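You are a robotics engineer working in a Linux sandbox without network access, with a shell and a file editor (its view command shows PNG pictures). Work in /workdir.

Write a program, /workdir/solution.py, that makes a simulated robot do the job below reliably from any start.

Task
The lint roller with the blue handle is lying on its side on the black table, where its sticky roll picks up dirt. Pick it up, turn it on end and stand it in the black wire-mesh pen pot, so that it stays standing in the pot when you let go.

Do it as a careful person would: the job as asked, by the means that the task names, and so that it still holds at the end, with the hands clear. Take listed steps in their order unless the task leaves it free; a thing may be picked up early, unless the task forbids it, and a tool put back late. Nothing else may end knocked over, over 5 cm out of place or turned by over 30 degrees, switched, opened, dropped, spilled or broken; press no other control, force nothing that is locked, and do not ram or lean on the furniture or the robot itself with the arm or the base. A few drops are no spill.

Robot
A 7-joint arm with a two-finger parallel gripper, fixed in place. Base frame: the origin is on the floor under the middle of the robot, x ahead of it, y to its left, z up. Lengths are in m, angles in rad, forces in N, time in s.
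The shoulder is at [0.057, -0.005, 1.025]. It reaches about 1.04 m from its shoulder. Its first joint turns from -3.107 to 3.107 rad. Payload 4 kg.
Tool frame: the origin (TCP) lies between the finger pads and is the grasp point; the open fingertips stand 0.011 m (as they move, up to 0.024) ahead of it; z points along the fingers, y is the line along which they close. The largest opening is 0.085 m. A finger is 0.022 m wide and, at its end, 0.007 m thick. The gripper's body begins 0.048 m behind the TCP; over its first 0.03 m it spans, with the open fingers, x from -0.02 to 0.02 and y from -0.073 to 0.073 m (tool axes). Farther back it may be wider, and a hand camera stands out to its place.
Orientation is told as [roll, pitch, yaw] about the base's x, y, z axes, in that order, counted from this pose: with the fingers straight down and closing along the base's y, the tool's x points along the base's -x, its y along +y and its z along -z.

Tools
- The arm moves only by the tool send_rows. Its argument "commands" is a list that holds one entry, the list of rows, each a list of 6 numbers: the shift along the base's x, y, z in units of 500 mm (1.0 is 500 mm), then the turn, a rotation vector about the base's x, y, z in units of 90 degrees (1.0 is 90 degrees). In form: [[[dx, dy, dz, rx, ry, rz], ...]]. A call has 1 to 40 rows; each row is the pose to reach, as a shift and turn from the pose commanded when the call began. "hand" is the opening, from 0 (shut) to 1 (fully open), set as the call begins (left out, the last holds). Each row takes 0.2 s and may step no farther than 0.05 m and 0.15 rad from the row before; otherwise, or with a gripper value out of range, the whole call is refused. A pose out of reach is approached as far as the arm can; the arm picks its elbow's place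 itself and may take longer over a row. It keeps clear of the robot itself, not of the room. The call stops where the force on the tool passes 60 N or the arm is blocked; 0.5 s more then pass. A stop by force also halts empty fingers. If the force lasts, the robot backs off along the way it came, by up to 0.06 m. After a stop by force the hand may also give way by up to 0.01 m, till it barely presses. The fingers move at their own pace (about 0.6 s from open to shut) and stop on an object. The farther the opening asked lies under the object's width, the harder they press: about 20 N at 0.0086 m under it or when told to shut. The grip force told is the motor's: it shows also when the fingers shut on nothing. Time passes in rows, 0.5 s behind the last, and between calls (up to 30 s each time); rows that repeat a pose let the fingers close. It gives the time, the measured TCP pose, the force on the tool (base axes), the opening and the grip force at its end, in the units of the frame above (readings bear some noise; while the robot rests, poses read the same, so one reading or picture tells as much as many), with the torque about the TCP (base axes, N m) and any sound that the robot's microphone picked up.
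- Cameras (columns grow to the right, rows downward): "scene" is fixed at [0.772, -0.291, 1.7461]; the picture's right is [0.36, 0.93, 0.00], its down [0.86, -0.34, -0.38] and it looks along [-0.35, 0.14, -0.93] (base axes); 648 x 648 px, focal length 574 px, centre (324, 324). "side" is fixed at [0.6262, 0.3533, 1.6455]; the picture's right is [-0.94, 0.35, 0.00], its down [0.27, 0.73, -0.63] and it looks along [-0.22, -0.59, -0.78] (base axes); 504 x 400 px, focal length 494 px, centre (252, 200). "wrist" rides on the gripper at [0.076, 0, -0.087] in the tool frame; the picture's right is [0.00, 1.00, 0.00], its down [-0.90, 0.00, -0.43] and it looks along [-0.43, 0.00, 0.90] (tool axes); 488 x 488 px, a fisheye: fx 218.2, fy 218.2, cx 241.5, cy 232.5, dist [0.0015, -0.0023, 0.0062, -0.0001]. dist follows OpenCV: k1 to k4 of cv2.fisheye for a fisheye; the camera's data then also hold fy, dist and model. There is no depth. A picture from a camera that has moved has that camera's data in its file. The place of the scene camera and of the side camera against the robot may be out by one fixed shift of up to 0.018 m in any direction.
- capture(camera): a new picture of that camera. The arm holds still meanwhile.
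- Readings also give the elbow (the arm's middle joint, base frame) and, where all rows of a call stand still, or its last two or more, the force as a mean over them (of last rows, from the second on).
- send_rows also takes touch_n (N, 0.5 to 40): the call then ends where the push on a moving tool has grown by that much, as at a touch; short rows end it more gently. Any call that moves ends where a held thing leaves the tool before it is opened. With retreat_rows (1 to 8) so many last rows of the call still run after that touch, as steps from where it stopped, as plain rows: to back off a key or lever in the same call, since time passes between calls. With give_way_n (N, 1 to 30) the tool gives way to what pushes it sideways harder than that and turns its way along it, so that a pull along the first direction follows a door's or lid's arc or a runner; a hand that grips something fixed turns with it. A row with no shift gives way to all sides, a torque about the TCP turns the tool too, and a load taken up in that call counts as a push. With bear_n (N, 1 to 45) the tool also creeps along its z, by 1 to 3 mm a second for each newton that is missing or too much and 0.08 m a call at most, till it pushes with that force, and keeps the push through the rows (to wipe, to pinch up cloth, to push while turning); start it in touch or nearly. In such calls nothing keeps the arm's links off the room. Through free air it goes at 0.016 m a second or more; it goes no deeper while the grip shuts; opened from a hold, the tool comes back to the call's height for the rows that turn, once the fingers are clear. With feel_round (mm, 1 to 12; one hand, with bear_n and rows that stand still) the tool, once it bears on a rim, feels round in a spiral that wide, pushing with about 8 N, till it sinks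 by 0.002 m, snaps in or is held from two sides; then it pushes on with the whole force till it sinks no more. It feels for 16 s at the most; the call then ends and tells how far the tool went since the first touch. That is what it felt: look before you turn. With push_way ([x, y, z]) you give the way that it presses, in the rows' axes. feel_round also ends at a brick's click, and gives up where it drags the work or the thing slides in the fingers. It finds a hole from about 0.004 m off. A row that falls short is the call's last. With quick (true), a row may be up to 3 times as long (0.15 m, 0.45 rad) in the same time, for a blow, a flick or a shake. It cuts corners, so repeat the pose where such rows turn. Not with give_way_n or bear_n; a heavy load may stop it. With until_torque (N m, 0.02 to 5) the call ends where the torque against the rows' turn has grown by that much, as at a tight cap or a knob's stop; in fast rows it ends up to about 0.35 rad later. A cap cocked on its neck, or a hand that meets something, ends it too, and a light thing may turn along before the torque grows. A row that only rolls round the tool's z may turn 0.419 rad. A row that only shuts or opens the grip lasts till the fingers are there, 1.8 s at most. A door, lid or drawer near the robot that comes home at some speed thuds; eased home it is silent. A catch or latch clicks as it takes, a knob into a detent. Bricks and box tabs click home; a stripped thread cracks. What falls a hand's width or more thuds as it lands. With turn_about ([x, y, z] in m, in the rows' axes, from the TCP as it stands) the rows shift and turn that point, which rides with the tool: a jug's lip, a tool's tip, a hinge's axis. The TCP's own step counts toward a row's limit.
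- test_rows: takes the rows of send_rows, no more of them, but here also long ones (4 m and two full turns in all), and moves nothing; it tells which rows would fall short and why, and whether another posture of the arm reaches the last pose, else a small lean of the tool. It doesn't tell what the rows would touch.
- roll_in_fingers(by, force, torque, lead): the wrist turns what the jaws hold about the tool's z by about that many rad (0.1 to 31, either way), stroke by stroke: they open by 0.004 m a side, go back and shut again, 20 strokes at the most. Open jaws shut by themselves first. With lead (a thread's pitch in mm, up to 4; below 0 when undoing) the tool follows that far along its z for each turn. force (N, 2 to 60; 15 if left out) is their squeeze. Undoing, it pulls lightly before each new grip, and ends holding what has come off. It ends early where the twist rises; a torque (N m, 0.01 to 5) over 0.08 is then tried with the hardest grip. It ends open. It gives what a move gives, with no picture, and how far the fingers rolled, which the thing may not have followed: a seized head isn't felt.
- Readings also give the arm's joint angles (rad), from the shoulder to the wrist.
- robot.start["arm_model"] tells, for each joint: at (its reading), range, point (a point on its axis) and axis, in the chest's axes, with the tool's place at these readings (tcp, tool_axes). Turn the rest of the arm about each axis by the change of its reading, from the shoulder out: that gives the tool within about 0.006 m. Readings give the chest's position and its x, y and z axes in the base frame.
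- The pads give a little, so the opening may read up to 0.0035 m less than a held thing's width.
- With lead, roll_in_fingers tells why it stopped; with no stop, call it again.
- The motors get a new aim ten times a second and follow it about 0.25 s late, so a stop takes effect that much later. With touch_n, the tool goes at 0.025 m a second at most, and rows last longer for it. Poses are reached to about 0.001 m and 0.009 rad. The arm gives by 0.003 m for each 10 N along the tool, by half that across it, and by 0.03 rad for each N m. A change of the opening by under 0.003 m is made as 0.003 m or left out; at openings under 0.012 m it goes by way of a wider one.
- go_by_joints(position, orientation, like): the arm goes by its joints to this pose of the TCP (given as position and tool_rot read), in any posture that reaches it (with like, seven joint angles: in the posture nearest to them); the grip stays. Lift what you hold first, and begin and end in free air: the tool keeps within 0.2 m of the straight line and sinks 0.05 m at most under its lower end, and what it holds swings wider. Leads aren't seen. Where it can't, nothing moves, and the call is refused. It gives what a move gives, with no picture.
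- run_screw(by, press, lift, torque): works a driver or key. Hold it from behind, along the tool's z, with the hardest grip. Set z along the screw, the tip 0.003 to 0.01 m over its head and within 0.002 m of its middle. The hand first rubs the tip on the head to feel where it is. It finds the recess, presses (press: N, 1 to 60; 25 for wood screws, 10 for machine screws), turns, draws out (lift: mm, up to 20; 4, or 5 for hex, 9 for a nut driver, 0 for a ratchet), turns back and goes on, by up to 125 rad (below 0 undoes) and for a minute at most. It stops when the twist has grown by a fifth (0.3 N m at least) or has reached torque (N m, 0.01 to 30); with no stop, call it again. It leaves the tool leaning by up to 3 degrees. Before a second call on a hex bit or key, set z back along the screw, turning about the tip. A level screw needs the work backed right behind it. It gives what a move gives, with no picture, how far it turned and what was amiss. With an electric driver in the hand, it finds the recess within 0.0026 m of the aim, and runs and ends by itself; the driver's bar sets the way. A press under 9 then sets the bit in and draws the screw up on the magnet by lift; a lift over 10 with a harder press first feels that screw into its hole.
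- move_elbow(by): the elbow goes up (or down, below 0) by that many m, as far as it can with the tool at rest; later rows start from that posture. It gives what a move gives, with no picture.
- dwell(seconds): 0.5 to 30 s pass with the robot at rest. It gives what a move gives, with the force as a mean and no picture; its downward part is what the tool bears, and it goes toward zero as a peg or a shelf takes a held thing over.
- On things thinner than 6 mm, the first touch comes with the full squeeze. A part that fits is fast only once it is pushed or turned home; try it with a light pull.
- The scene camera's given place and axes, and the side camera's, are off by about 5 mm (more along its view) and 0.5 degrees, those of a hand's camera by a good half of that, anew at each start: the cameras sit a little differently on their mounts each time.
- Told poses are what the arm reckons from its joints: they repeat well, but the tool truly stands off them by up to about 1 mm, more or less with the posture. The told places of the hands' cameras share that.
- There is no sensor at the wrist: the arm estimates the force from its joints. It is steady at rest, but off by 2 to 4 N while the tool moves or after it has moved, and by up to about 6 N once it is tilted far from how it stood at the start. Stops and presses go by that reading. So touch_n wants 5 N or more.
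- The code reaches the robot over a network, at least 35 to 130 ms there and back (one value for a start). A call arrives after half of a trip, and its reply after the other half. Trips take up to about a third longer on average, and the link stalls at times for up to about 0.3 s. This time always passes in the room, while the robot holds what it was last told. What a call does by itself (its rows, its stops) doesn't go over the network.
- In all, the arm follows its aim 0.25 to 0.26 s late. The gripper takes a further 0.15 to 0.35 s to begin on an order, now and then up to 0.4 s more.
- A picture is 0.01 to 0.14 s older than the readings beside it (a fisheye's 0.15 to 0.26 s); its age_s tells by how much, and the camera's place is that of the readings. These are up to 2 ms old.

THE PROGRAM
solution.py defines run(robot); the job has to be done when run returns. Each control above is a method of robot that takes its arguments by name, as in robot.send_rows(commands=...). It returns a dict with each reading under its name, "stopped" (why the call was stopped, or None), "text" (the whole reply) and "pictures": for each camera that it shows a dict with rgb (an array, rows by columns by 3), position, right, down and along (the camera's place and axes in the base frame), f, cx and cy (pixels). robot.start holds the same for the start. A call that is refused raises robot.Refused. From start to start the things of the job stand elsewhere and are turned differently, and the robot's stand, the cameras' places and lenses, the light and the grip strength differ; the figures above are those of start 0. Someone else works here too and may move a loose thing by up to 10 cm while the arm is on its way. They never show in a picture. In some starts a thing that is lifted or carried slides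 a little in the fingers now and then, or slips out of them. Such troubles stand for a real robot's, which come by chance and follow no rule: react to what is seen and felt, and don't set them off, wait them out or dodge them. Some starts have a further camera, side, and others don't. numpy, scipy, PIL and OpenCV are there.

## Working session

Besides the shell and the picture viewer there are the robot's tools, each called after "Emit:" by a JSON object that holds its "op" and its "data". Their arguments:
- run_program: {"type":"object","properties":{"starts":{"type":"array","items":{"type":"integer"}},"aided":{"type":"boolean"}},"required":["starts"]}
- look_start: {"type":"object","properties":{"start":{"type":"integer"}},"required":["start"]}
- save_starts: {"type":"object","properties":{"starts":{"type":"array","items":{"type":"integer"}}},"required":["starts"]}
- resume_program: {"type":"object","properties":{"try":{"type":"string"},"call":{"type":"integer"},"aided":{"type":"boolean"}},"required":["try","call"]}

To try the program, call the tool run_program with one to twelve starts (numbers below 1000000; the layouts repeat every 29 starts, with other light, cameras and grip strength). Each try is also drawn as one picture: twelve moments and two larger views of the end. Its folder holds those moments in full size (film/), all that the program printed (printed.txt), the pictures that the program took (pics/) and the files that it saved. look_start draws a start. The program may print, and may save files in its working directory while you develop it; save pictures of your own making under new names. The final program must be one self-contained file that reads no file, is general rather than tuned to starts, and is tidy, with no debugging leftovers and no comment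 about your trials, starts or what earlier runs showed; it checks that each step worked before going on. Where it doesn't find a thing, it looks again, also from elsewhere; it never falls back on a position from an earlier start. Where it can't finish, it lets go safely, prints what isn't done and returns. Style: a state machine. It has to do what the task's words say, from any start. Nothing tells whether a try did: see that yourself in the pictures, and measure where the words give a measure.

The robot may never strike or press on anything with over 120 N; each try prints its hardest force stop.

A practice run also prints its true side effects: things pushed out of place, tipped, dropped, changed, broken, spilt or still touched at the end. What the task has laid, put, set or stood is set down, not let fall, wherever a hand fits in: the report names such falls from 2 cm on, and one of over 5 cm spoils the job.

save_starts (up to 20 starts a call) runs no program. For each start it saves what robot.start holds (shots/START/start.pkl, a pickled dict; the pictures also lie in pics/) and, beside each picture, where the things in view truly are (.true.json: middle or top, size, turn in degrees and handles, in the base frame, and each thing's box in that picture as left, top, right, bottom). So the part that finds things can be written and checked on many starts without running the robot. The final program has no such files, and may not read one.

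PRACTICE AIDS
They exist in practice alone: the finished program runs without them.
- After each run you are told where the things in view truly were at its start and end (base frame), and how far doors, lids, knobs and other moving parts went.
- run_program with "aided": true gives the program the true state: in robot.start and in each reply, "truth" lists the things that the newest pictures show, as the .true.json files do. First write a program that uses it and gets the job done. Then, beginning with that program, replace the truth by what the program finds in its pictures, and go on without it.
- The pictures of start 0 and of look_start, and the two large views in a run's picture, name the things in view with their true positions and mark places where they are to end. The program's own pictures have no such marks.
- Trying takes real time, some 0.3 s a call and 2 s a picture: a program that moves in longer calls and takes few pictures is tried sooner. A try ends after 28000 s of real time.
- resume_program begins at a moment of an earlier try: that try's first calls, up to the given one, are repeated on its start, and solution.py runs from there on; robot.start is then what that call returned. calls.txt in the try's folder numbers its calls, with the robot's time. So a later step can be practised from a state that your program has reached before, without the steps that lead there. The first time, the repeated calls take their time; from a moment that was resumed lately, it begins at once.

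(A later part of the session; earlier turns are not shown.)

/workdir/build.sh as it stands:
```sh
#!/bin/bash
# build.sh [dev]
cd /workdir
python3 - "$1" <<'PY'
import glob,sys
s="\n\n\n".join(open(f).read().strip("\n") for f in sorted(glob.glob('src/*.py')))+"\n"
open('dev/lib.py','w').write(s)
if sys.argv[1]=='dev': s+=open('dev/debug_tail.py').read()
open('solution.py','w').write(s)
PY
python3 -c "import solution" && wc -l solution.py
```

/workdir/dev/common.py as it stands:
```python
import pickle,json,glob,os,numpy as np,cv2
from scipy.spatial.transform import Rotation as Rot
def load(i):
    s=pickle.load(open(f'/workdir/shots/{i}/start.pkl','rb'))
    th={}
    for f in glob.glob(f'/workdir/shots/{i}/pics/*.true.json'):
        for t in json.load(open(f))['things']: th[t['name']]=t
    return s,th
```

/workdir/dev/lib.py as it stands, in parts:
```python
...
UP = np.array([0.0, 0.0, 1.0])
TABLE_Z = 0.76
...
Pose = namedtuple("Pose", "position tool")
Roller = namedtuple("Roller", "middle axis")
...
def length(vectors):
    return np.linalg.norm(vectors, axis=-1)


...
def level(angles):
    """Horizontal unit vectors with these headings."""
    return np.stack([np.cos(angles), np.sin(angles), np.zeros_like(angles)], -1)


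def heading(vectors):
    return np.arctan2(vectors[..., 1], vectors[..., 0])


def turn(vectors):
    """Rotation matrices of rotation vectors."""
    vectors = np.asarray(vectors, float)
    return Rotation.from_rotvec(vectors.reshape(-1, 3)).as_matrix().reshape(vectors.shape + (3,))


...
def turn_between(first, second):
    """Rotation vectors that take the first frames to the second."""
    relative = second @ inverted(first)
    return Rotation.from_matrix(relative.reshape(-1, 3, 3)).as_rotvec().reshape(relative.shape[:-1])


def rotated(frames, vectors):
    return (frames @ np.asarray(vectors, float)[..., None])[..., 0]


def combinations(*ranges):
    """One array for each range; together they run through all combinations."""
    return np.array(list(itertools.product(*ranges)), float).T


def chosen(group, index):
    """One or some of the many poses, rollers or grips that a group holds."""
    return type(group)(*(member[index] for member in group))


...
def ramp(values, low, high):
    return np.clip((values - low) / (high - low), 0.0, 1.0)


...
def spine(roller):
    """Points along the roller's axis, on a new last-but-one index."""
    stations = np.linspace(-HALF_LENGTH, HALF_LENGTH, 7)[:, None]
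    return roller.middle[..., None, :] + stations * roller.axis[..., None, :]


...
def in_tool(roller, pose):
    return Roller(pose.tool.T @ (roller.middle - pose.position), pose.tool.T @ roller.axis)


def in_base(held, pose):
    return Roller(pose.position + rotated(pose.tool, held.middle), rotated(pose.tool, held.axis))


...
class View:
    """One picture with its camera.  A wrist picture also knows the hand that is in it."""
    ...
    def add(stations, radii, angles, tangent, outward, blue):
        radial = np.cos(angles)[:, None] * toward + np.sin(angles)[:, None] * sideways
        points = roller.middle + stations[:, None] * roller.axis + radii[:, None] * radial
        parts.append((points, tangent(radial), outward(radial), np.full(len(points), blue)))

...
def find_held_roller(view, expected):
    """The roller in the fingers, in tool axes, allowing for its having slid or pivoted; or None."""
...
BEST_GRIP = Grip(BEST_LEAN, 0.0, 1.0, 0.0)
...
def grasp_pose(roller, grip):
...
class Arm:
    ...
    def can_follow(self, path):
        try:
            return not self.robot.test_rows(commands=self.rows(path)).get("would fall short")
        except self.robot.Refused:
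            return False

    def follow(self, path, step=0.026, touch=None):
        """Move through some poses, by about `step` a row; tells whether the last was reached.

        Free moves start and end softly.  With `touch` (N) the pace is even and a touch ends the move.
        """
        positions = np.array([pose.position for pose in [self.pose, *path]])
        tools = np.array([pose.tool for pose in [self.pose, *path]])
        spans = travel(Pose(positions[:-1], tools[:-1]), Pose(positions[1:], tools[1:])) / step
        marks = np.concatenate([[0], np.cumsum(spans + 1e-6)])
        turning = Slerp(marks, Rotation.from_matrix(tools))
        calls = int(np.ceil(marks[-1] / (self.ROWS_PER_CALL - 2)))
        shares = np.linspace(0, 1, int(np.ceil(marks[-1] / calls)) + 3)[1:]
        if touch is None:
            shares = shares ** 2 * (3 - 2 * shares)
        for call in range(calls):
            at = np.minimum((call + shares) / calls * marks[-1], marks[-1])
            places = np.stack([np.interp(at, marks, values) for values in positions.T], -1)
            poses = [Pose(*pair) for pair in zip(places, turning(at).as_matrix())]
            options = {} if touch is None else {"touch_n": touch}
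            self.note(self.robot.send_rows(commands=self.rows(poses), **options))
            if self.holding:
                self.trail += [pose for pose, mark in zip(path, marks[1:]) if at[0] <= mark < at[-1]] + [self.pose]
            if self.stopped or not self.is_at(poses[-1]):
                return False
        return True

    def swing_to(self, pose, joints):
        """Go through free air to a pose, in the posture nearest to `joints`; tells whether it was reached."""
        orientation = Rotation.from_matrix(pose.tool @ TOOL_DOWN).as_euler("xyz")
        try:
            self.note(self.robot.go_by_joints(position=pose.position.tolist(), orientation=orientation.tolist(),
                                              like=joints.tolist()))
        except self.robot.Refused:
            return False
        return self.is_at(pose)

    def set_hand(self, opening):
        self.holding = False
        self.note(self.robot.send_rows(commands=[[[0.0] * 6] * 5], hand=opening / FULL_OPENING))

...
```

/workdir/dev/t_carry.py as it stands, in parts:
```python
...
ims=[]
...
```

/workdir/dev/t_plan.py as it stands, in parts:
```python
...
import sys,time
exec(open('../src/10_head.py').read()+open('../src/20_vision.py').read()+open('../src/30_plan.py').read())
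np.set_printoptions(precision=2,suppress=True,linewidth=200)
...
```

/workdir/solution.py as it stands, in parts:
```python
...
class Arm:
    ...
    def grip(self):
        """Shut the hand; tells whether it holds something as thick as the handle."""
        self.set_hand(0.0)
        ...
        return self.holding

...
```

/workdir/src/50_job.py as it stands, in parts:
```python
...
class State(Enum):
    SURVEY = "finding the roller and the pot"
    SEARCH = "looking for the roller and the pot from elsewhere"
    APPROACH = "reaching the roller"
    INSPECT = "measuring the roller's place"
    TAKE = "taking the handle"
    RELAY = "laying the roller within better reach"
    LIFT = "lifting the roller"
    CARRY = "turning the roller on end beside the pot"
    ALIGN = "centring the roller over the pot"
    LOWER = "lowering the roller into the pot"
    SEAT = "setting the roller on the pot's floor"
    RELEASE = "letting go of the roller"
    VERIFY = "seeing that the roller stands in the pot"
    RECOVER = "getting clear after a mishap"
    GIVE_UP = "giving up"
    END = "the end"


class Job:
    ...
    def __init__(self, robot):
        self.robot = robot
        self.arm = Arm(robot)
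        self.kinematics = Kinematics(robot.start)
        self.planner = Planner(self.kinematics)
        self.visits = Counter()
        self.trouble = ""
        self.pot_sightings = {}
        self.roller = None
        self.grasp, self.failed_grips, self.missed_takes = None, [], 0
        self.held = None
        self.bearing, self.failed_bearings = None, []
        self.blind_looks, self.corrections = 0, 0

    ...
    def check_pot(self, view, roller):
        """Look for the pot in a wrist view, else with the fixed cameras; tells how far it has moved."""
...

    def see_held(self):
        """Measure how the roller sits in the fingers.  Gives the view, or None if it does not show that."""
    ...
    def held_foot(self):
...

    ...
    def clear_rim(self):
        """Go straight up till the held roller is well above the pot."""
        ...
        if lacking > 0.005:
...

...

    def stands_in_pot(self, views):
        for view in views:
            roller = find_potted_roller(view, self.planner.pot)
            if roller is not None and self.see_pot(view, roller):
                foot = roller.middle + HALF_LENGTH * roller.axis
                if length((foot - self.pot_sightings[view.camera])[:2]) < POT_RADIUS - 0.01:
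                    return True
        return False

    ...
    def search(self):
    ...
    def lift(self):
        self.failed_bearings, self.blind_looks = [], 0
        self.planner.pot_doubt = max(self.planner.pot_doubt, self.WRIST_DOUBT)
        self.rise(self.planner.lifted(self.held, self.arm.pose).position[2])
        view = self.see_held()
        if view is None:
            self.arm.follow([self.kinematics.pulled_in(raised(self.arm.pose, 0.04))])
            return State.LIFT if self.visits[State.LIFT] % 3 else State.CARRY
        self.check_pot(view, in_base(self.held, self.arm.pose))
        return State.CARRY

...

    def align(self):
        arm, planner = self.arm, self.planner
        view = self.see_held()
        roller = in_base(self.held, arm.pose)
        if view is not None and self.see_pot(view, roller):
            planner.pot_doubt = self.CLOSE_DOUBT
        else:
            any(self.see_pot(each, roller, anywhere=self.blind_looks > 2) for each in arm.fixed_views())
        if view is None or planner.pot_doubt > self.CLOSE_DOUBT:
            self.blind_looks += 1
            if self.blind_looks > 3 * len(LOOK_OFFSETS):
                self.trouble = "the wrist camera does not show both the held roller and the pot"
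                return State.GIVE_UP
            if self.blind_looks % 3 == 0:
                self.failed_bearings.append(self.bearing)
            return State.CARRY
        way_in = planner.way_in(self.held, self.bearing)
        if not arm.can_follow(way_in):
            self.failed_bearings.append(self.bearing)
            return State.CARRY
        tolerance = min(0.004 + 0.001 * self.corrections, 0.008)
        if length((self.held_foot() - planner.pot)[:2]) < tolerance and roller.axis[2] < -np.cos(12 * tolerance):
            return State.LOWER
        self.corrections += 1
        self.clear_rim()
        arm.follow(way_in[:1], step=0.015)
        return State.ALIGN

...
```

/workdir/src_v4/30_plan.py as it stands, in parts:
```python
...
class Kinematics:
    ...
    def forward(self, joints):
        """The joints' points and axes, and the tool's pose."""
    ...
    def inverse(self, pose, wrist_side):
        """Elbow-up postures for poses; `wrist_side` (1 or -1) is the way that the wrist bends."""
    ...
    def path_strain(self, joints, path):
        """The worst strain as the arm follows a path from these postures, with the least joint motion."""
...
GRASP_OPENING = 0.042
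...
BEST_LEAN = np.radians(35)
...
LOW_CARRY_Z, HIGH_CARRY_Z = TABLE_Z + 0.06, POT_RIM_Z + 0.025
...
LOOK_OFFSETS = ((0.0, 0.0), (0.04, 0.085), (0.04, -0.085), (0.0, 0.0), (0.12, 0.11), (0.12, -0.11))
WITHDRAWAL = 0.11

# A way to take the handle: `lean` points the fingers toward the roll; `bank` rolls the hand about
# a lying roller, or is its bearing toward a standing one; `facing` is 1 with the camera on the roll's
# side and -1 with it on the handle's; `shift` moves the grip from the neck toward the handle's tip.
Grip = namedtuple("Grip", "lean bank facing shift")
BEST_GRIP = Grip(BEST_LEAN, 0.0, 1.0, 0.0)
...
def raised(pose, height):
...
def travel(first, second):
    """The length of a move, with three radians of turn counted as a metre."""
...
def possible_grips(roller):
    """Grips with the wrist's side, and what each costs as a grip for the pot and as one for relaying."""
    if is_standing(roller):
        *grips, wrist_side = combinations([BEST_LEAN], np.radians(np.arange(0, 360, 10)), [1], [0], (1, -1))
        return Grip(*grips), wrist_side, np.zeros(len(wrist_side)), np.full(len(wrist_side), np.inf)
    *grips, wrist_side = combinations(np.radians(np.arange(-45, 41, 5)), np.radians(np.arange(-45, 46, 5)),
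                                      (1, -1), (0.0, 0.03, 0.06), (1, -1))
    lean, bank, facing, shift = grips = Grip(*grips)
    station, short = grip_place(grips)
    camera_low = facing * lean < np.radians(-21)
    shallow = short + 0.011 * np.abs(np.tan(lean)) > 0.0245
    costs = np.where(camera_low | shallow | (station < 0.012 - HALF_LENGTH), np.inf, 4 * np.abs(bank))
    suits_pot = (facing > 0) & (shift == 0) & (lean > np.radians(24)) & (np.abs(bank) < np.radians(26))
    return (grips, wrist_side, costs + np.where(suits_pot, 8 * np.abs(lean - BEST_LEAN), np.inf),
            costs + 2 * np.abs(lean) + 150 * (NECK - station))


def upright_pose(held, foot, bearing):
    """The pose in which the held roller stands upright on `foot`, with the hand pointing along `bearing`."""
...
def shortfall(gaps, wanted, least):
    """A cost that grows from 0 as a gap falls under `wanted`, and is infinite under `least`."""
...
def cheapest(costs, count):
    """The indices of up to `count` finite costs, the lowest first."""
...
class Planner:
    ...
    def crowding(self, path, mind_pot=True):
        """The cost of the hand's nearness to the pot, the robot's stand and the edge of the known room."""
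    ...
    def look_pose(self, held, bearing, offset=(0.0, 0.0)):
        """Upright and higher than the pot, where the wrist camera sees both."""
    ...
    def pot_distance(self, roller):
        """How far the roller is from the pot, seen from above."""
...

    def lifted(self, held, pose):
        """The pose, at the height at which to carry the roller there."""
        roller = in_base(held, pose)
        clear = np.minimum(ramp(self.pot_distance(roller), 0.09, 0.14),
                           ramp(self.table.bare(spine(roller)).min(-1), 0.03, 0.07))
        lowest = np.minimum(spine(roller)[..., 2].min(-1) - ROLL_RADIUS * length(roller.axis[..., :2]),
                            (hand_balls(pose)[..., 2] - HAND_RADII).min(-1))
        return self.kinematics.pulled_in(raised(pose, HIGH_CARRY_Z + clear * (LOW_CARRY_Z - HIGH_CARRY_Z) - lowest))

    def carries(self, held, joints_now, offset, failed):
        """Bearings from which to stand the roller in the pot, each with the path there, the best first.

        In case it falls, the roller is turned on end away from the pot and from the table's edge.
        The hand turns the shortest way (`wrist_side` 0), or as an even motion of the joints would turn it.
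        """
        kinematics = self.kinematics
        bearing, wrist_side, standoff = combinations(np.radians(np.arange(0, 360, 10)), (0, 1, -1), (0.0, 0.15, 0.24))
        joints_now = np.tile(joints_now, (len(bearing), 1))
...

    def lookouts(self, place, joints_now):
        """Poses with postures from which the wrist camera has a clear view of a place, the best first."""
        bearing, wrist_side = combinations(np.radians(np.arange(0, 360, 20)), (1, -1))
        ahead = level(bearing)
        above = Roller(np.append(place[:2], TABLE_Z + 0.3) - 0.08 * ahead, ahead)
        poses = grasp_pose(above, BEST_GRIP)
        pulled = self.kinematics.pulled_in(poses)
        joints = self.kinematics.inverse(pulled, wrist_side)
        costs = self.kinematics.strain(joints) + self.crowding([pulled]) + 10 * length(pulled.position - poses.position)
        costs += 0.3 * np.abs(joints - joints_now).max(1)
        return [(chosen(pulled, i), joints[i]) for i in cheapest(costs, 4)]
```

```bash
cd /workdir; ls runs/018_start252/pics/*.png | xargs -n1 basename | sed -n '20,40p' | tr '\n' ' '; echo; ls runs/018_start263/pics/*.png | xargs -n1 basename | sed -n '18,60p' | tr '\n' ' '; echo; sed -n '74,90p' runs/018_start263/calls.txt | tr '\n' ';'; echo;  sed -n '76,170p' runs/018_start255/calls.txt | tr '\n' ';' | sed 's/ s / /g; s/send_rows/R/g; s/capture/c/g; s/test_rows/T/g; s/go_by_joints/J/g'; cat runs/018_start252/pics/013_wrist.json | head -c 600
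```

```text
049_wrist.png 051_wrist.png 052_scene.png 061_scene.png 062_side.png 063_wrist.png 066_wrist.png 067_scene.png 068_side.png 071_wrist.png 072_scene.png 076_wrist.png 078_wrist.png 079_scene.png 080_side.png 085_wrist.png 094_scene.png 095_side.png 096_wrist.png 099_scene.png 100_side.png 
047_wrist.png 050_wrist.png 051_scene.png 059_scene.png 060_side.png 061_wrist.png 064_wrist.png 068_wrist.png 069_scene.png 072_wrist.png 075_wrist.png 076_scene.png 082_wrist.png 083_scene.png 086_wrist.png 090_wrist.png 094_wrist.png 097_wrist.png 103_wrist.png 
74 112.4 s send_rows;75 112.5 s capture;76 112.9 s test_rows;77 118.5 s send_rows;78 118.5 s capture;79 120.4 s send_rows;80 123.2 s send_rows;81 123.2 s capture;82 126.1 s send_rows;83 129.1 s send_rows;84 131.0 s send_rows;85 132.6 s dwell;86 132.6 s capture;
76 132.2 c;77 146.4 J;78 146.5 T;79 146.5 c;80 146.8 c;81 148.4 R;82 150.6 R;83 150.7 c;84 150.9 c;85 153.8 R;86 155.7 R;87 155.8 c;88 158.0 R;89 158.1 c;90 158.8 c;91 159.0 T;92 162.6 R;93 164.8 R;94 166.5 R;95 168.5 R;96 170.6 dwell;97 170.7 c;98 170.7 c;99 170.8 c;100 175.1 J;101 175.2 T;102 175.2 c;103 177.0 R;104 179.2 R;105 179.2 c;106 179.5 c;107 182.3 R;108 184.5 R;109 184.5 c;110 186.9 R;111 186.9 c;112 187.5 c;113 187.8 T;114 190.8 R;115 193.0 R;116 194.8 R;117 196.5 R;118 198.6 dwell;119 198.7 c;120 198.8 c;121 198.8 c;122 202.3 J;123 202.3 T;124 202.4 c;125 204.2 R;126 206.3 R;127 206.4 c;128 209.3 R;129 211.3 R;130 211.4 c;131 213.7 R;132 213.8 c;133 214.3 c;134 214.6 T;135 219.4 R;136 224.2 R;137 224.2 c;138 224.7 c;139 225.0 T;140 227.0 R;141 227.1 c;142 227.6 c;143 227.9 T;144 230.2 R;145 230.3 c;146 230.9 T;147 233.2 R;148 233.3 c;149 233.9 c;150 234.0 T;151 239.6 R;152 239.6 c;153 241.6 R;154 244.8 R;155 244.9 c;156 247.8 R;157 250.8 R;158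 252.8 R;159 254.3 dwell;160 254.4 c;{"position": [0.7604, -0.0057, 1.0394], "right": [0.7307, 0.6333, 0.2554], "down": [0.3728, -0.6832, 0.6279], "along": [0.572, -0.3636, -0.7352], "f": 218.2, "cx": 241.5, "cy": 232.5, "fy": 218.2, "dist": [0.0015, -0.0023, 0.0062, -0.0001], "model": "fisheye", "age_s": 0.213}
```

View /workdir/runs/018_start263/film.png

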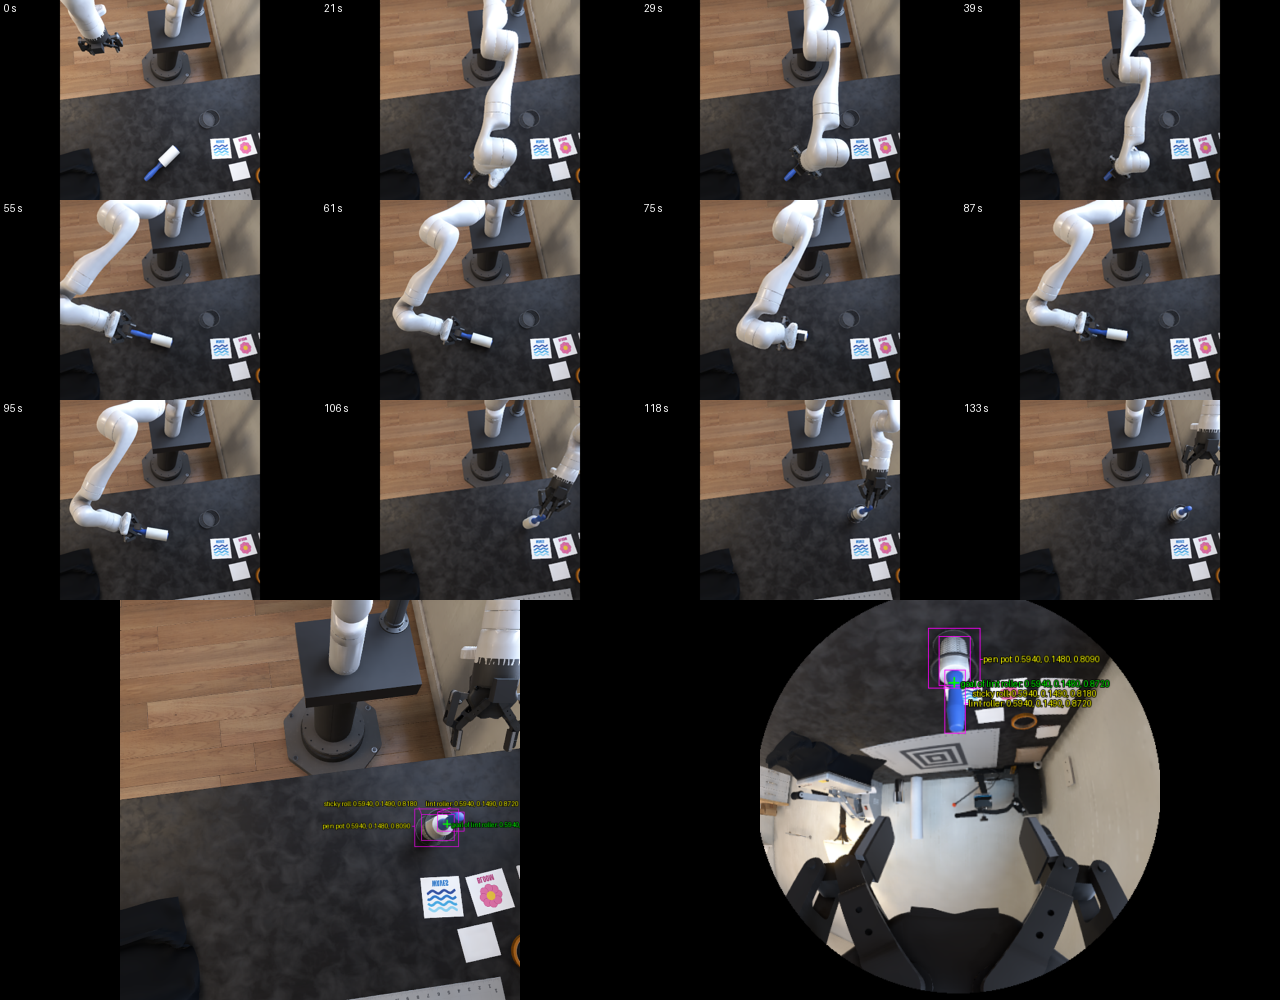

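```bash
cd /workdir; python3 - <<'E'
from PIL import Image,ImageDraw
import json
L=[('263',n) for n in ('075_wrist','082_wrist','086_wrist','090_wrist')]+[('252',n) for n in ('076_wrist','078_wrist','085_wrist','096_wrist')]
W=Image.new('RGB',(4*340,2*340))
for i,(s,n) in enumerate(L):
    im=Image.open(f'runs/018_start{s}/pics/{n}.png').convert('RGB').crop((74,0,414,340)); ImageDraw.Draw(im).text((3,3),s+' '+n,fill='yellow'); W.paste(im,(i%4*340,i//4*340))
    print(s,n,json.load(open(f'runs/018_start{s}/pics/{n}.json'))['position'])
W.save('v/c.png')
E
```

```text
263 075_wrist [0.6212, -0.2399, 0.9652]
263 082_wrist [0.5127, 0.1691, 1.0105]
263 086_wrist [0.4584, 0.2573, 1.1062]
263 090_wrist [0.4638, 0.1704, 1.1006]
252 076_wrist [0.7497, 0.0487, 0.9026]
252 078_wrist [0.7296, 0.0524, 1.0256]
252 085_wrist [0.6002, -0.0125, 0.9933]
252 096_wrist [0.5389, -0.0178, 1.0702]
```

View /workdir/v/c.png

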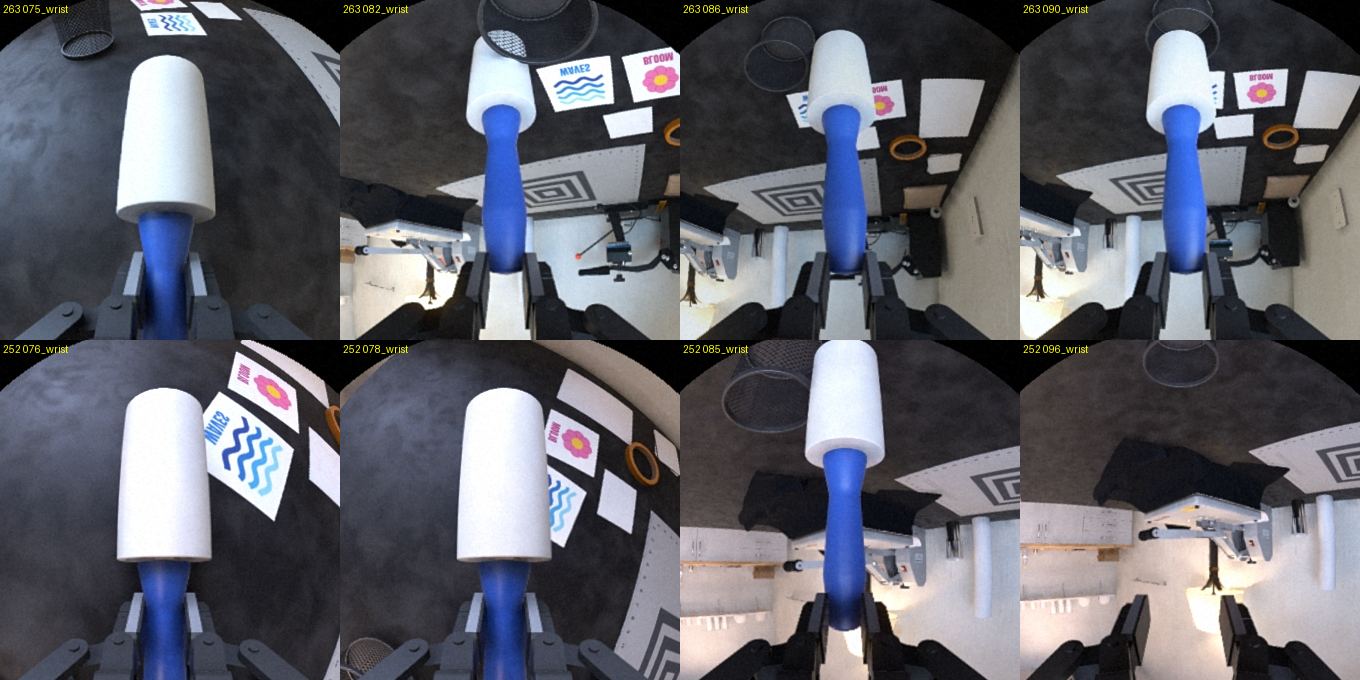

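```bash
cd /workdir; cat > dev/holds.py <<'E'
import glob,re,numpy as np
out=[]
for f in sorted(glob.glob('runs/0[1-9]*/trace.txt')):
    state=None; first=None; w=None
    for l in open(f):
        m=re.match(r'^([A-Z_]+) ',l)
        if m: state=m.group(1)
        m=re.search(r' w ([\d.]+) ',l)
        if m: w=float(m.group(1))*1000
        m=re.search(r'find_held_roller (None|station (\S+) lean (\S+) side (\S+) off (\S+))',l)
        if m:
            if m.group(1)=='None': print(f[5:-10],state,'None'); continue
            v=np.array([float(m.group(i)) for i in (2,3,5)]+[w])
            if state=='TAKE': first=v
            elif state in('LIFT','ALIGN','LOWER') and first is not None: out.append((f[5:-10],state,v-first))
D=np.array([o[2] for o in out]); print(len(D),'station lean off opening: pct 50/90/99',np.round(np.percentile(abs(D),[50,90,99],axis=0),1).tolist())
seen=set()
for o in out:
    if (abs(o[2])>[7,7,7,1.1]).any() and o[0] not in seen: print(o[0],o[1],np.round(o[2],1)); seen.add(o[0])
E
python3 dev/holds.py; cat > dev/t_tail.py <<'E'
import sys,json,glob,numpy as np
sys.path.insert(0,'dev'); from lib import *
from PIL import Image,ImageDraw
CAM=np.array([[0,1,0],[-0.9,0,-0.43],[-0.43,0,0.9]]); CAM=Rotation.from_matrix(CAM).as_matrix()
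def load(run,n):
    p=json.load(open(f'runs/{run}/pics/{n}.json')); p['rgb']=np.array(Image.open(f'runs/{run}/pics/{n}.png').convert('RGB'))
    A=Rotation.from_matrix(np.array([p['right'],p['down'],p['along']])).as_matrix(); tool=A.T@CAM
    return View('wrist',p,Pose(np.array(p['position'])-tool@[.076,0,-.087],tool),0.022)
g=grasp_pose(Roller(np.zeros(3),np.array([1.,0,0])),BEST_GRIP); exp=in_tool(Roller(np.zeros(3),np.array([1.,0,0])),g)
cases=[('018_start263','082_wrist'),('018_start263','086_wrist'),('018_start252','085_wrist')]+[('018_start255',f.split('/')[-1][:-4]) for f in sorted(glob.glob('runs/018_start255/pics/*wrist.png'))[-6:-3]]
for run,n in cases:
    v=load(run,n); r=find_held_roller(v,exp)
    if r is None: print(run,n,None); continue
    b=in_base(r,v.hand)
    print(run,n,'station %.1f lean %.1f off %.1f'%(-1000*r.middle@r.axis,np.degrees(np.arctan2(r.axis[2],r.axis[0])),1000*np.cross(r.axis,r.middle)[1]),'foot',np.round(b.middle+.108*b.axis,3),'tcp',np.round(v.hand.position,3))
E
python3 dev/t_tail.py
```

```text
319 station lean off opening: pct 50/90/99 [[0.3, 0.5, 0.9, 0.0], [0.9, 4.2, 2.4, 0.4], [4.1, 19.0, 4.6, 1.2]]
011_start0 ALIGN [-1.1 -7.7 -0.5 -0.4]
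011_start9 LIFT [-7.8 -0.1 -0.1  4.3]
012_start207 LIFT [-2.2 12.   0.2  0. ]
013_start0 LIFT [-4.2 22.1  2.3  1.5]
013_start12 ALIGN [-1.2 -5.8  2.1 -1.2]
014_start235 ALIGN [ 0.   8.2 -2.6 -0.8]
018_start263 082_wrist station -117.8 lean 38.4 off -9.0 foot [0.629 0.094 0.799] tcp [0.612 0.112 1.023]
018_start263 086_wrist station -117.5 lean 38.2 off -9.0 foot [0.569 0.234 0.881] tcp [0.572 0.237 1.106]
018_start252 085_wrist station -102.0 lean 26.6 off -12.4 foot [ 0.682 -0.111  0.815] tcp [ 0.672 -0.098  1.025]
018_start255 163_wrist station -32.6 lean 23.3 off -4.1 foot [0.63  0.179 0.88 ] tcp [0.629 0.179 1.021]
018_start255 167_wrist station -32.7 lean 20.7 off -1.3 foot [0.779 0.149 0.88 ] tcp [0.779 0.153 1.02 ]
018_start255 170_wrist station -32.8 lean 20.5 off -1.3 foot [0.707 0.224 0.88 ] tcp [0.706 0.225 1.021]
```

```bash
cd /workdir; cat dev/t_carry.py; python3 - <<'E'
def rep(p,a,b):
    s=open(p).read(); assert s.count(a)==1,(p,a); open(p,'w').write(s.replace(a,b))
p='src/30_plan.py'
s=open(p).read()
old=s[s.index('    def carries(self'):s.index('    def lookouts(self')]
new='''    def upendings(self, held, pose_now, joints_now):
        """Ways to turn the roller on end over a free place beside the pot, the best first."""
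        bearing, wrist_side, standoff, swing = combinations(BEARINGS, (0, 1, -1), (0.16, 0.24), (-0.8, 0.0, 0.8))
        place = self.pot + standoff[:, None] * level(heading(pose_now.position - self.pot) + swing)
        costs = 5 * standoff + shortfall(self.table.top(place), 0.18, 0.04) + ramp(-self.table.bare(place), -0.07, 0)
        goal = upright_pose(held, place + (HIGH_CARRY_Z - TABLE_Z) * UP, bearing)
        path = [self.lifted(held, pose) for pose in self.sweep(held, joints_now, goal, wrist_side)] + [goal]
        return self.best_carries(held, joints_now, path, bearing, costs)

    def carries(self, held, joints_now, offset, failed):
        """Ways to bring the upright roller to where the pot can be seen under it, the best first."""
        bearing, wrist_side = combinations(BEARINGS, (0, 1, -1))
        costs = np.zeros(len(bearing))
        for tried in failed:
            costs += 5 * ramp(np.cos(bearing - tried), np.cos(0.7), np.cos(0.3))
        path = self.sweep(held, joints_now, self.look_pose(held, bearing, offset), wrist_side)
        return self.best_carries(held, joints_now, [self.lifted(held, pose, HIGH_CARRY_Z) for pose in path[:-1]]
                                 + path[-1:], bearing, costs)

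    def sweep(self, held, joints_now, goal, wrist_side):
        """Paths on which the roller's middle goes straight to the goals.

        The hand turns the shortest way (`wrist_side` 0), or as an even motion of the joints would turn it.
        """
        kinematics = self.kinematics
        start, joints = kinematics.forward(joints_now[None])[2], kinematics.inverse(goal, wrist_side)
        path = []
        for share in np.linspace(0, 1, 13)[1:-1]:
            shortest = turn(share * turn_between(start.tool, goal.tool)) @ start.tool
            by_joints = kinematics.forward(joints_now + share * (joints - joints_now))[2].tool
            tool = np.where(wrist_side[:, None, None] == 0, shortest, by_joints)
            middle = (1 - share) * in_base(held, start).middle + share * in_base(held, goal).middle
            path.append(Pose(middle - rotated(tool, held.middle), tool))
        return path + [goal]

    def best_carries(self, held, joints_now, path, bearing, costs):
        """Of many paths, those that leave the arm able to stand the roller in the pot, each with its bearing.

        In case the roller slides or falls, paths far from the pot and from the table's edge come first.
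        """
        way_in = self.way_in(held, bearing)
        costs = costs + self.kinematics.path_strain(np.tile(joints_now, (len(bearing), 1)), path + way_in)
        costs += self.crowding(path) + self.crowding(way_in, mind_pot=False)
        for before, pose in zip([self.kinematics.forward(joints_now[None])[2]] + path, path):
            roller = in_base(held, pose)
            slid = Roller(roller.middle + 0.08 * roller.axis, roller.axis)
            near_pot = ramp(-np.minimum(self.pot_distance(roller), self.pot_distance(slid)), -0.13, -0.04)
            near_edge = ramp(-self.table.top(spine(roller)).min(1), -0.12, 0)
            costs += (1.5 + 10 * (near_pot + near_edge)) * travel(before, pose)
        return [(bearing[i], [chosen(pose, i) for pose in path]) for i in cheapest(costs, 12)]

'''
rep(p,old,new)
rep(p,'''        path = self.sweep(held, joints_now, self.look_pose(held, bearing, offset), wrist_side)
        return self.best_carries(held, joints_now, [self.lifted(held, pose, HIGH_CARRY_Z) for pose in path[:-1]]
                                 + path[-1:], bearing, costs)
''','''        *sweep, goal = self.sweep(held, joints_now, self.look_pose(held, bearing, offset), wrist_side)
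        path = [self.lifted(held, pose, HIGH_CARRY_Z) for pose in sweep] + [goal]
        return self.best_carries(held, joints_now, path, bearing, costs)
''')
rep(p,'''    def lifted(self, held, pose):
        """The pose, at the height at which to carry the roller there."""
''','''    def lifted(self, held, pose, low=LOW_CARRY_Z):
        """The pose, at the height at which to carry the roller there; `low` holds over bare table."""
''')
rep(p,'HIGH_CARRY_Z + clear * (LOW_CARRY_Z - HIGH_CARRY_Z) - lowest','HIGH_CARRY_Z + clear * (low - HIGH_CARRY_Z) - lowest')
rep(p,'''WITHDRAWAL = 0.11
''','''WITHDRAWAL = 0.11
# The headings with which the hand may hold the upright roller.
BEARINGS = np.radians(np.arange(0, 360, 10))
# Beyond this station the handle tapers toward its tip, and a grip is not to be trusted.
TAIL = -0.075
''')
rep(p,"combinations([BEST_LEAN], np.radians(np.arange(0, 360, 10)), [1], [0], (1, -1))","combinations([BEST_LEAN], BEARINGS, [1], [0], (1, -1))")

p='src/50_job.py'
rep(p,'''    CARRY = "turning the roller on end beside the pot"
''','''    UPEND = "turning the roller on end beside the pot"
    SET_DOWN = "setting the roller down to take it anew"
    CARRY = "bringing the roller over the pot"
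''')
rep(p,'''        self.held = None
''','''        self.held, self.upending_place = None, None
''')
rep(p,'''    def stands_in_pot(self, views):
''','''    def choose_carry(self, options):
        """The first of these paths that the arm can follow, and go on from into the pot; or None."""
        for bearing, path in options:
            if self.arm.can_follow(path + self.planner.way_in(self.held, bearing)):
                self.bearing, self.corrections = bearing, 0
                return path
        self.trouble = "the arm cannot hold the roller upright over the pot"
        return None

    def stands_in_pot(self, views):
''')
s=open(p).read()
old=s[s.index('            return State.LIFT if self.visits[State.LIFT] % 3'):s.index('    def align(self')]
new='''            return State.LIFT if self.visits[State.LIFT] % 3 else State.UPEND
        self.check_pot(view, in_base(self.held, self.arm.pose))
        return State.UPEND

    def upend(self):
        arm = self.arm
        path = self.choose_carry(self.planner.upendings(self.held, arm.pose, arm.joints))
        if path is None:
            return State.GIVE_UP
        self.upending_place = np.append(in_base(self.held, path[-1]).middle[:2], TABLE_Z)
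        reached = arm.follow(path, step=0.022)
        view = self.see_held()
        if view is None or -self.held.middle @ self.held.axis < TAIL:
            return State.SET_DOWN
        self.check_pot(view, in_base(self.held, arm.pose))
        return State.CARRY if reached else State.UPEND

    def set_down(self):
        arm = self.arm
        stood = upright_pose(self.held, self.upending_place, self.bearing)
        above = raised(stood, max(self.held_foot()[2] - TABLE_Z, 0.03))
        if np.isfinite(self.planner.crowding([chosen(stood, None)])[0]) and arm.can_follow([above, stood]):
            arm.follow([above], step=0.01)
        arm.follow([raised(arm.pose, TABLE_Z - 0.005 - self.held_foot()[2])], step=0.002, touch=6)
        arm.set_hand(GRASP_OPENING)
        return State.RECOVER

    def carry(self):
        arm = self.arm
        self.clear_rim()
        offset = LOOK_OFFSETS[self.blind_looks % len(LOOK_OFFSETS)]
        path = self.choose_carry(self.planner.carries(self.held, arm.joints, offset, self.failed_bearings))
        if path is None:
            return State.GIVE_UP
        return State.ALIGN if arm.follow(path, step=0.018) else State.CARRY

'''
rep(p,old,new)
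E
./build.sh dev; awk 'length>120{print FILENAME":"FNR": "length}' src/*.py
```

```text
from common import *
import sys,time
exec(open('lib.py').read())
ims=[]
for i in map(int,sys.argv[1:]):
    s,th=load(i)
    hand=Pose(np.array(s['position']),Rot.from_euler('xyz',s['tool_rot']).as_matrix()@TOOL_DOWN)
    views=[View(cam,p,hand if cam=='wrist' else None,s['grip_width']) for cam,p in s['pictures'].items() if cam!='side']
    tr=th['lint roller'];r=Roller(np.array(tr['centre']),level(np.radians(tr['yaw'])));P=np.array(th['pen pot']['centre']);P[2]=TABLE_Z
    K=Kinematics(s);pl=Planner(K);pl.table=TableMap(views,r,P,hand);pl.pot=P;pl.pot_doubt=0.005
    g=plane_grid((r.middle+P)/2,0.38,0.002,TABLE_Z)[::-1,::-1]
    im=np.zeros(g.shape,'u1')
    for v in views[::-1]:
        m=v.sees(g);uv=v.project(g).astype('f4');im[m]=cv2.remap(v.picture['rgb'],uv[...,0],uv[...,1],1)[m]
    im=im[:,:,::-1].copy()
    cv2.drawContours(im,cv2.findContours((pl.table.bare(g)>0).astype('u1'),cv2.RETR_LIST,1)[0],-1,(0,160,0),1)
    px=lambda p:(int((g[0,0,1]-p[1])/0.002),int((g[0,0,0]-p[0])/0.002))
    q=np.array(s['joint angles'])
    for rnd in range(2):
        G=next(pl.grasps(r,q,[]));gp=grasp_pose(r,G.grip);side=np.sign(G.joints[5]);held=in_tool(r,gp)
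        if G.for_pot:
            up=pl.lifted(held,gp);q=K.inverse(chosen(up,None),side)[0]
            if abs(q[5])<0.5: q=G.joints
            b,path=pl.carries(held,q,(0,0),[])[0];hs=[]
            for p in [up]+path:
                ro=in_base(held,p);h=spine(ro)[:,2].min()-ROLL_RADIUS*length(ro.axis[:2])-TABLE_Z;hs.append(int(1000*h))
                cv2.line(im,px(spine(ro)[0]),px(spine(ro)[-1]),(0,255,255) if h<0.09 else (0,0,255),1);cv2.circle(im,px(spine(ro)[-1]),2,(255,255,255),-1)
            print(i,hs);break
        q=K.inverse(chosen(gp,None),side)[0]
        r2=in_base(held,pl.relays(r,G.grip,q)[0][-1]);r=Roller(np.append(r2.middle[:2],LYING_Z),level(heading(r2.axis)))
    cv2.circle(im,px(P),20,(255,255,0),1);cv2.putText(im,str(i),(5,20),0,0.7,(0,255,255),2);ims.append(im)
while len(ims)%4: ims.append(0*ims[0])
cv2.imwrite('../v/c.png',np.vstack([np.hstack(ims[k:k+4]) for k in range(0,len(ims),4)]))
1493 solution.py
```

```bash
cd /workdir/dev; python3 - <<'E'
s=open('t_carry.py').read()
s=s.replace("b,path=pl.carries(held,q,(0,0),[])[0];hs=[]","t0=time.time();opts=pl.upendings(held,up,q);b,path=opts[0];hs=[];dt=time.time()-t0")
s=s.replace("print(i,hs);break","e=in_base(held,path[-1]).middle;print(i,len(opts),'%.1fs'%dt,'standoff %.2f top %.2f bare %.2f'%(length((e-P)[:2]),pl.table.top(e[None])[0],pl.table.bare(e[None])[0]),'minpot %.3f'%min(pl.pot_distance(in_base(held,p)) for p in path),'travel %.2f'%sum(travel(a,b) for a,b in zip([up]+path,path)));break")
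s=s.replace("cv2.imwrite('../v/c.png',np.vstack([np.hstack(ims[k:k+4]) for k in range(0,len(ims),4)]))","ims=[cv2.resize(x,(240,240),interpolation=cv2.INTER_AREA) for x in ims]\nwhile len(ims)%6: ims.append(0*ims[0])\ncv2.imwrite('../v/c.png',np.vstack([np.hstack(ims[k:k+6]) for k in range(0,len(ims),6)]))")
open('t_carry.py','w').write(s)
E
OMP_NUM_THREADS=1 timeout 500 python3 t_carry.py $(seq 0 28)
```

```text
0 12 0.2s standoff 0.16 top 0.20 bare 0.14 minpot 0.120 travel 0.58
1 12 0.2s standoff 0.24 top 0.24 bare 0.11 minpot 0.172 travel 0.59
2 12 0.2s standoff 0.16 top 0.25 bare 0.12 minpot 0.120 travel 1.07
3 12 0.2s standoff 0.16 top 0.26 bare 0.08 minpot 0.097 travel 1.24
4 12 0.2s standoff 0.24 top 0.24 bare 0.07 minpot 0.142 travel 0.59
5 12 0.2s standoff 0.24 top 0.18 bare 0.09 minpot 0.109 travel 0.69
6 12 0.2s standoff 0.24 top 0.22 bare 0.05 minpot 0.105 travel 0.60
7 12 0.2s standoff 0.24 top 0.24 bare 0.23 minpot 0.147 travel 0.59
8 12 0.2s standoff 0.16 top 0.29 bare 0.17 minpot 0.120 travel 1.01
9 12 0.2s standoff 0.16 top 0.24 bare 0.17 minpot 0.120 travel 0.79
10 12 0.2s standoff 0.16 top 0.22 bare 0.13 minpot 0.120 travel 0.66
11 12 0.2s standoff 0.16 top 0.25 bare 0.18 minpot 0.119 travel 0.56
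12 12 0.2s standoff 0.16 top 0.25 bare 0.08 minpot 0.107 travel 0.63
13 12 0.2s standoff 0.16 top 0.24 bare 0.12 minpot 0.112 travel 0.76
14 12 0.2s standoff 0.24 top 0.24 bare 0.15 minpot 0.174 travel 0.94
15 12 0.2s standoff 0.16 top 0.24 bare 0.13 minpot 0.120 travel 0.99
16 12 0.2s standoff 0.16 top 0.24 bare 0.14 minpot 0.120 travel 0.65
17 12 0.2s standoff 0.16 top 0.23 bare 0.07 minpot 0.120 travel 0.56
18 12 0.2s standoff 0.16 top 0.21 bare 0.15 minpot 0.120 travel 0.56
19 12 0.2s standoff 0.16 top 0.33 bare 0.08 minpot 0.120 travel 0.64
20 12 0.2s standoff 0.24 top 0.22 bare 0.13 minpot 0.143 travel 0.60
21 12 0.2s standoff 0.16 top 0.21 bare 0.14 minpot 0.120 travel 0.58
22 12 0.2s standoff 0.16 top 0.21 bare 0.09 minpot 0.120 travel 0.59
23 12 0.2s standoff 0.24 top 0.28 bare 0.13 minpot 0.102 travel 1.18
24 12 0.2s standoff 0.16 top 0.20 bare 0.08 minpot 0.118 travel 0.57
25 12 0.2s standoff 0.24 top 0.20 bare 0.17 minpot 0.148 travel 1.29
26 12 0.2s standoff 0.16 top 0.25 bare 0.12 minpot 0.120 travel 0.82
27 12 0.2s standoff 0.16 top 0.20 bare 0.11 minpot 0.120 travel 0.57
28 12 0.2s standoff 0.24 top 0.25 bare 0.04 minpot 0.144 travel 0.58
```

View /workdir/v/c.png

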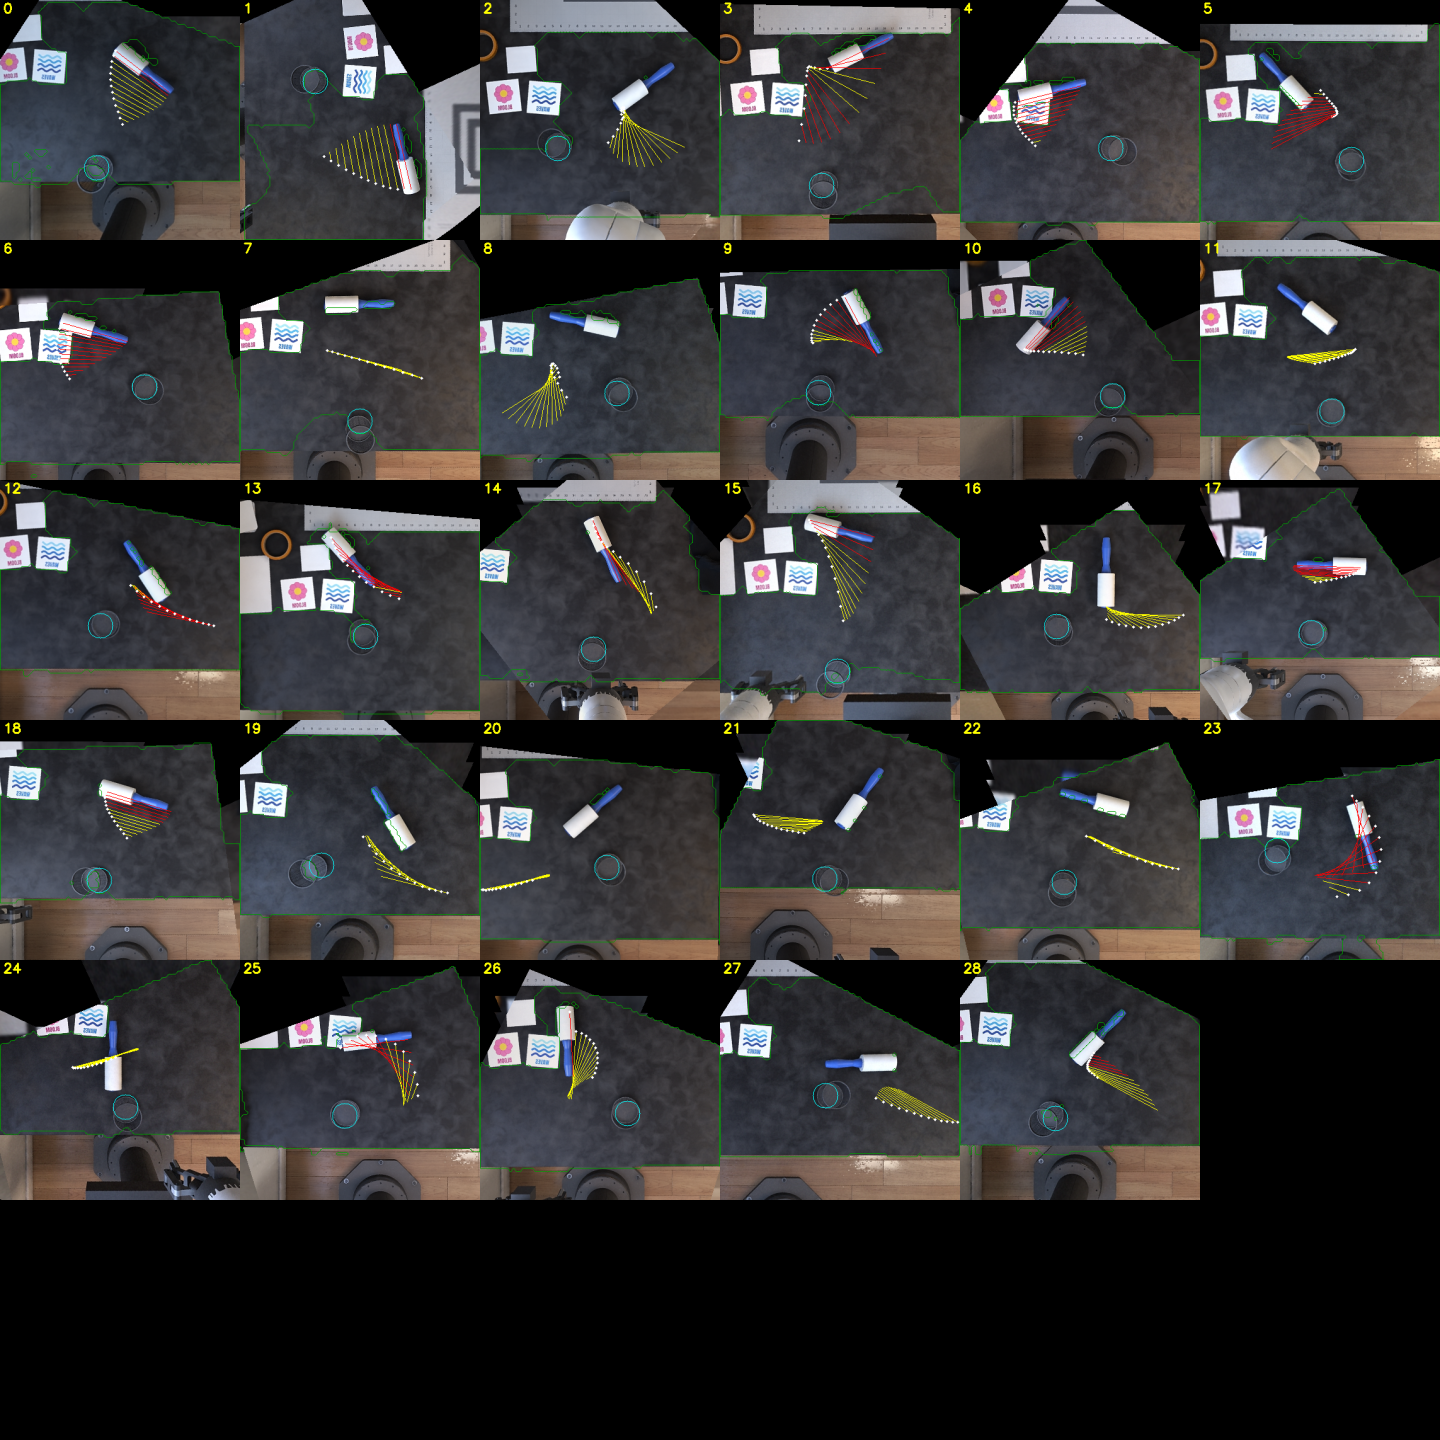

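```bash
cd /workdir; cat > dev/scn_tail.py <<'E'


def _scenario(job):
    seed = int(np.asarray(job.robot.start['pictures']['scene']['rgb']).astype(np.int64).sum()) % 100003
    rng = np.random.default_rng(seed); arm = job.arm; real = arm.follow; done = []
    def follow(path, step=0.026, touch=None):
        r = real(path, step, touch)
        if r and step == 0.022 and not done:
            done.append(1); held = job.held; goal = path[-1]; job.see_held()
            stood = upright_pose(job.held, job.upending_place, job.bearing)
            real([raised(stood, 0.008)], step=0.01); real([raised(stood, -0.005)], step=0.001, touch=5)
            arm.set_hand(GRASP_OPENING)
            slide, pivot = rng.uniform(0.055, 0.075), rng.uniform(-0.35, 0.35)
            real([Pose(stood.position + slide * UP, stood.tool @ turn((0, pivot, 0)))], step=0.008)
            print('EVENT slide %.3f pivot %.2f' % (slide, pivot), arm.grip()); job.held = held
            real([goal], step=0.01)
        return r
    arm.follow = follow
E
./build.sh dev; cat dev/scn_tail.py >> solution.py; cp -r src src_v5
```

```text
1493 solution.py
```

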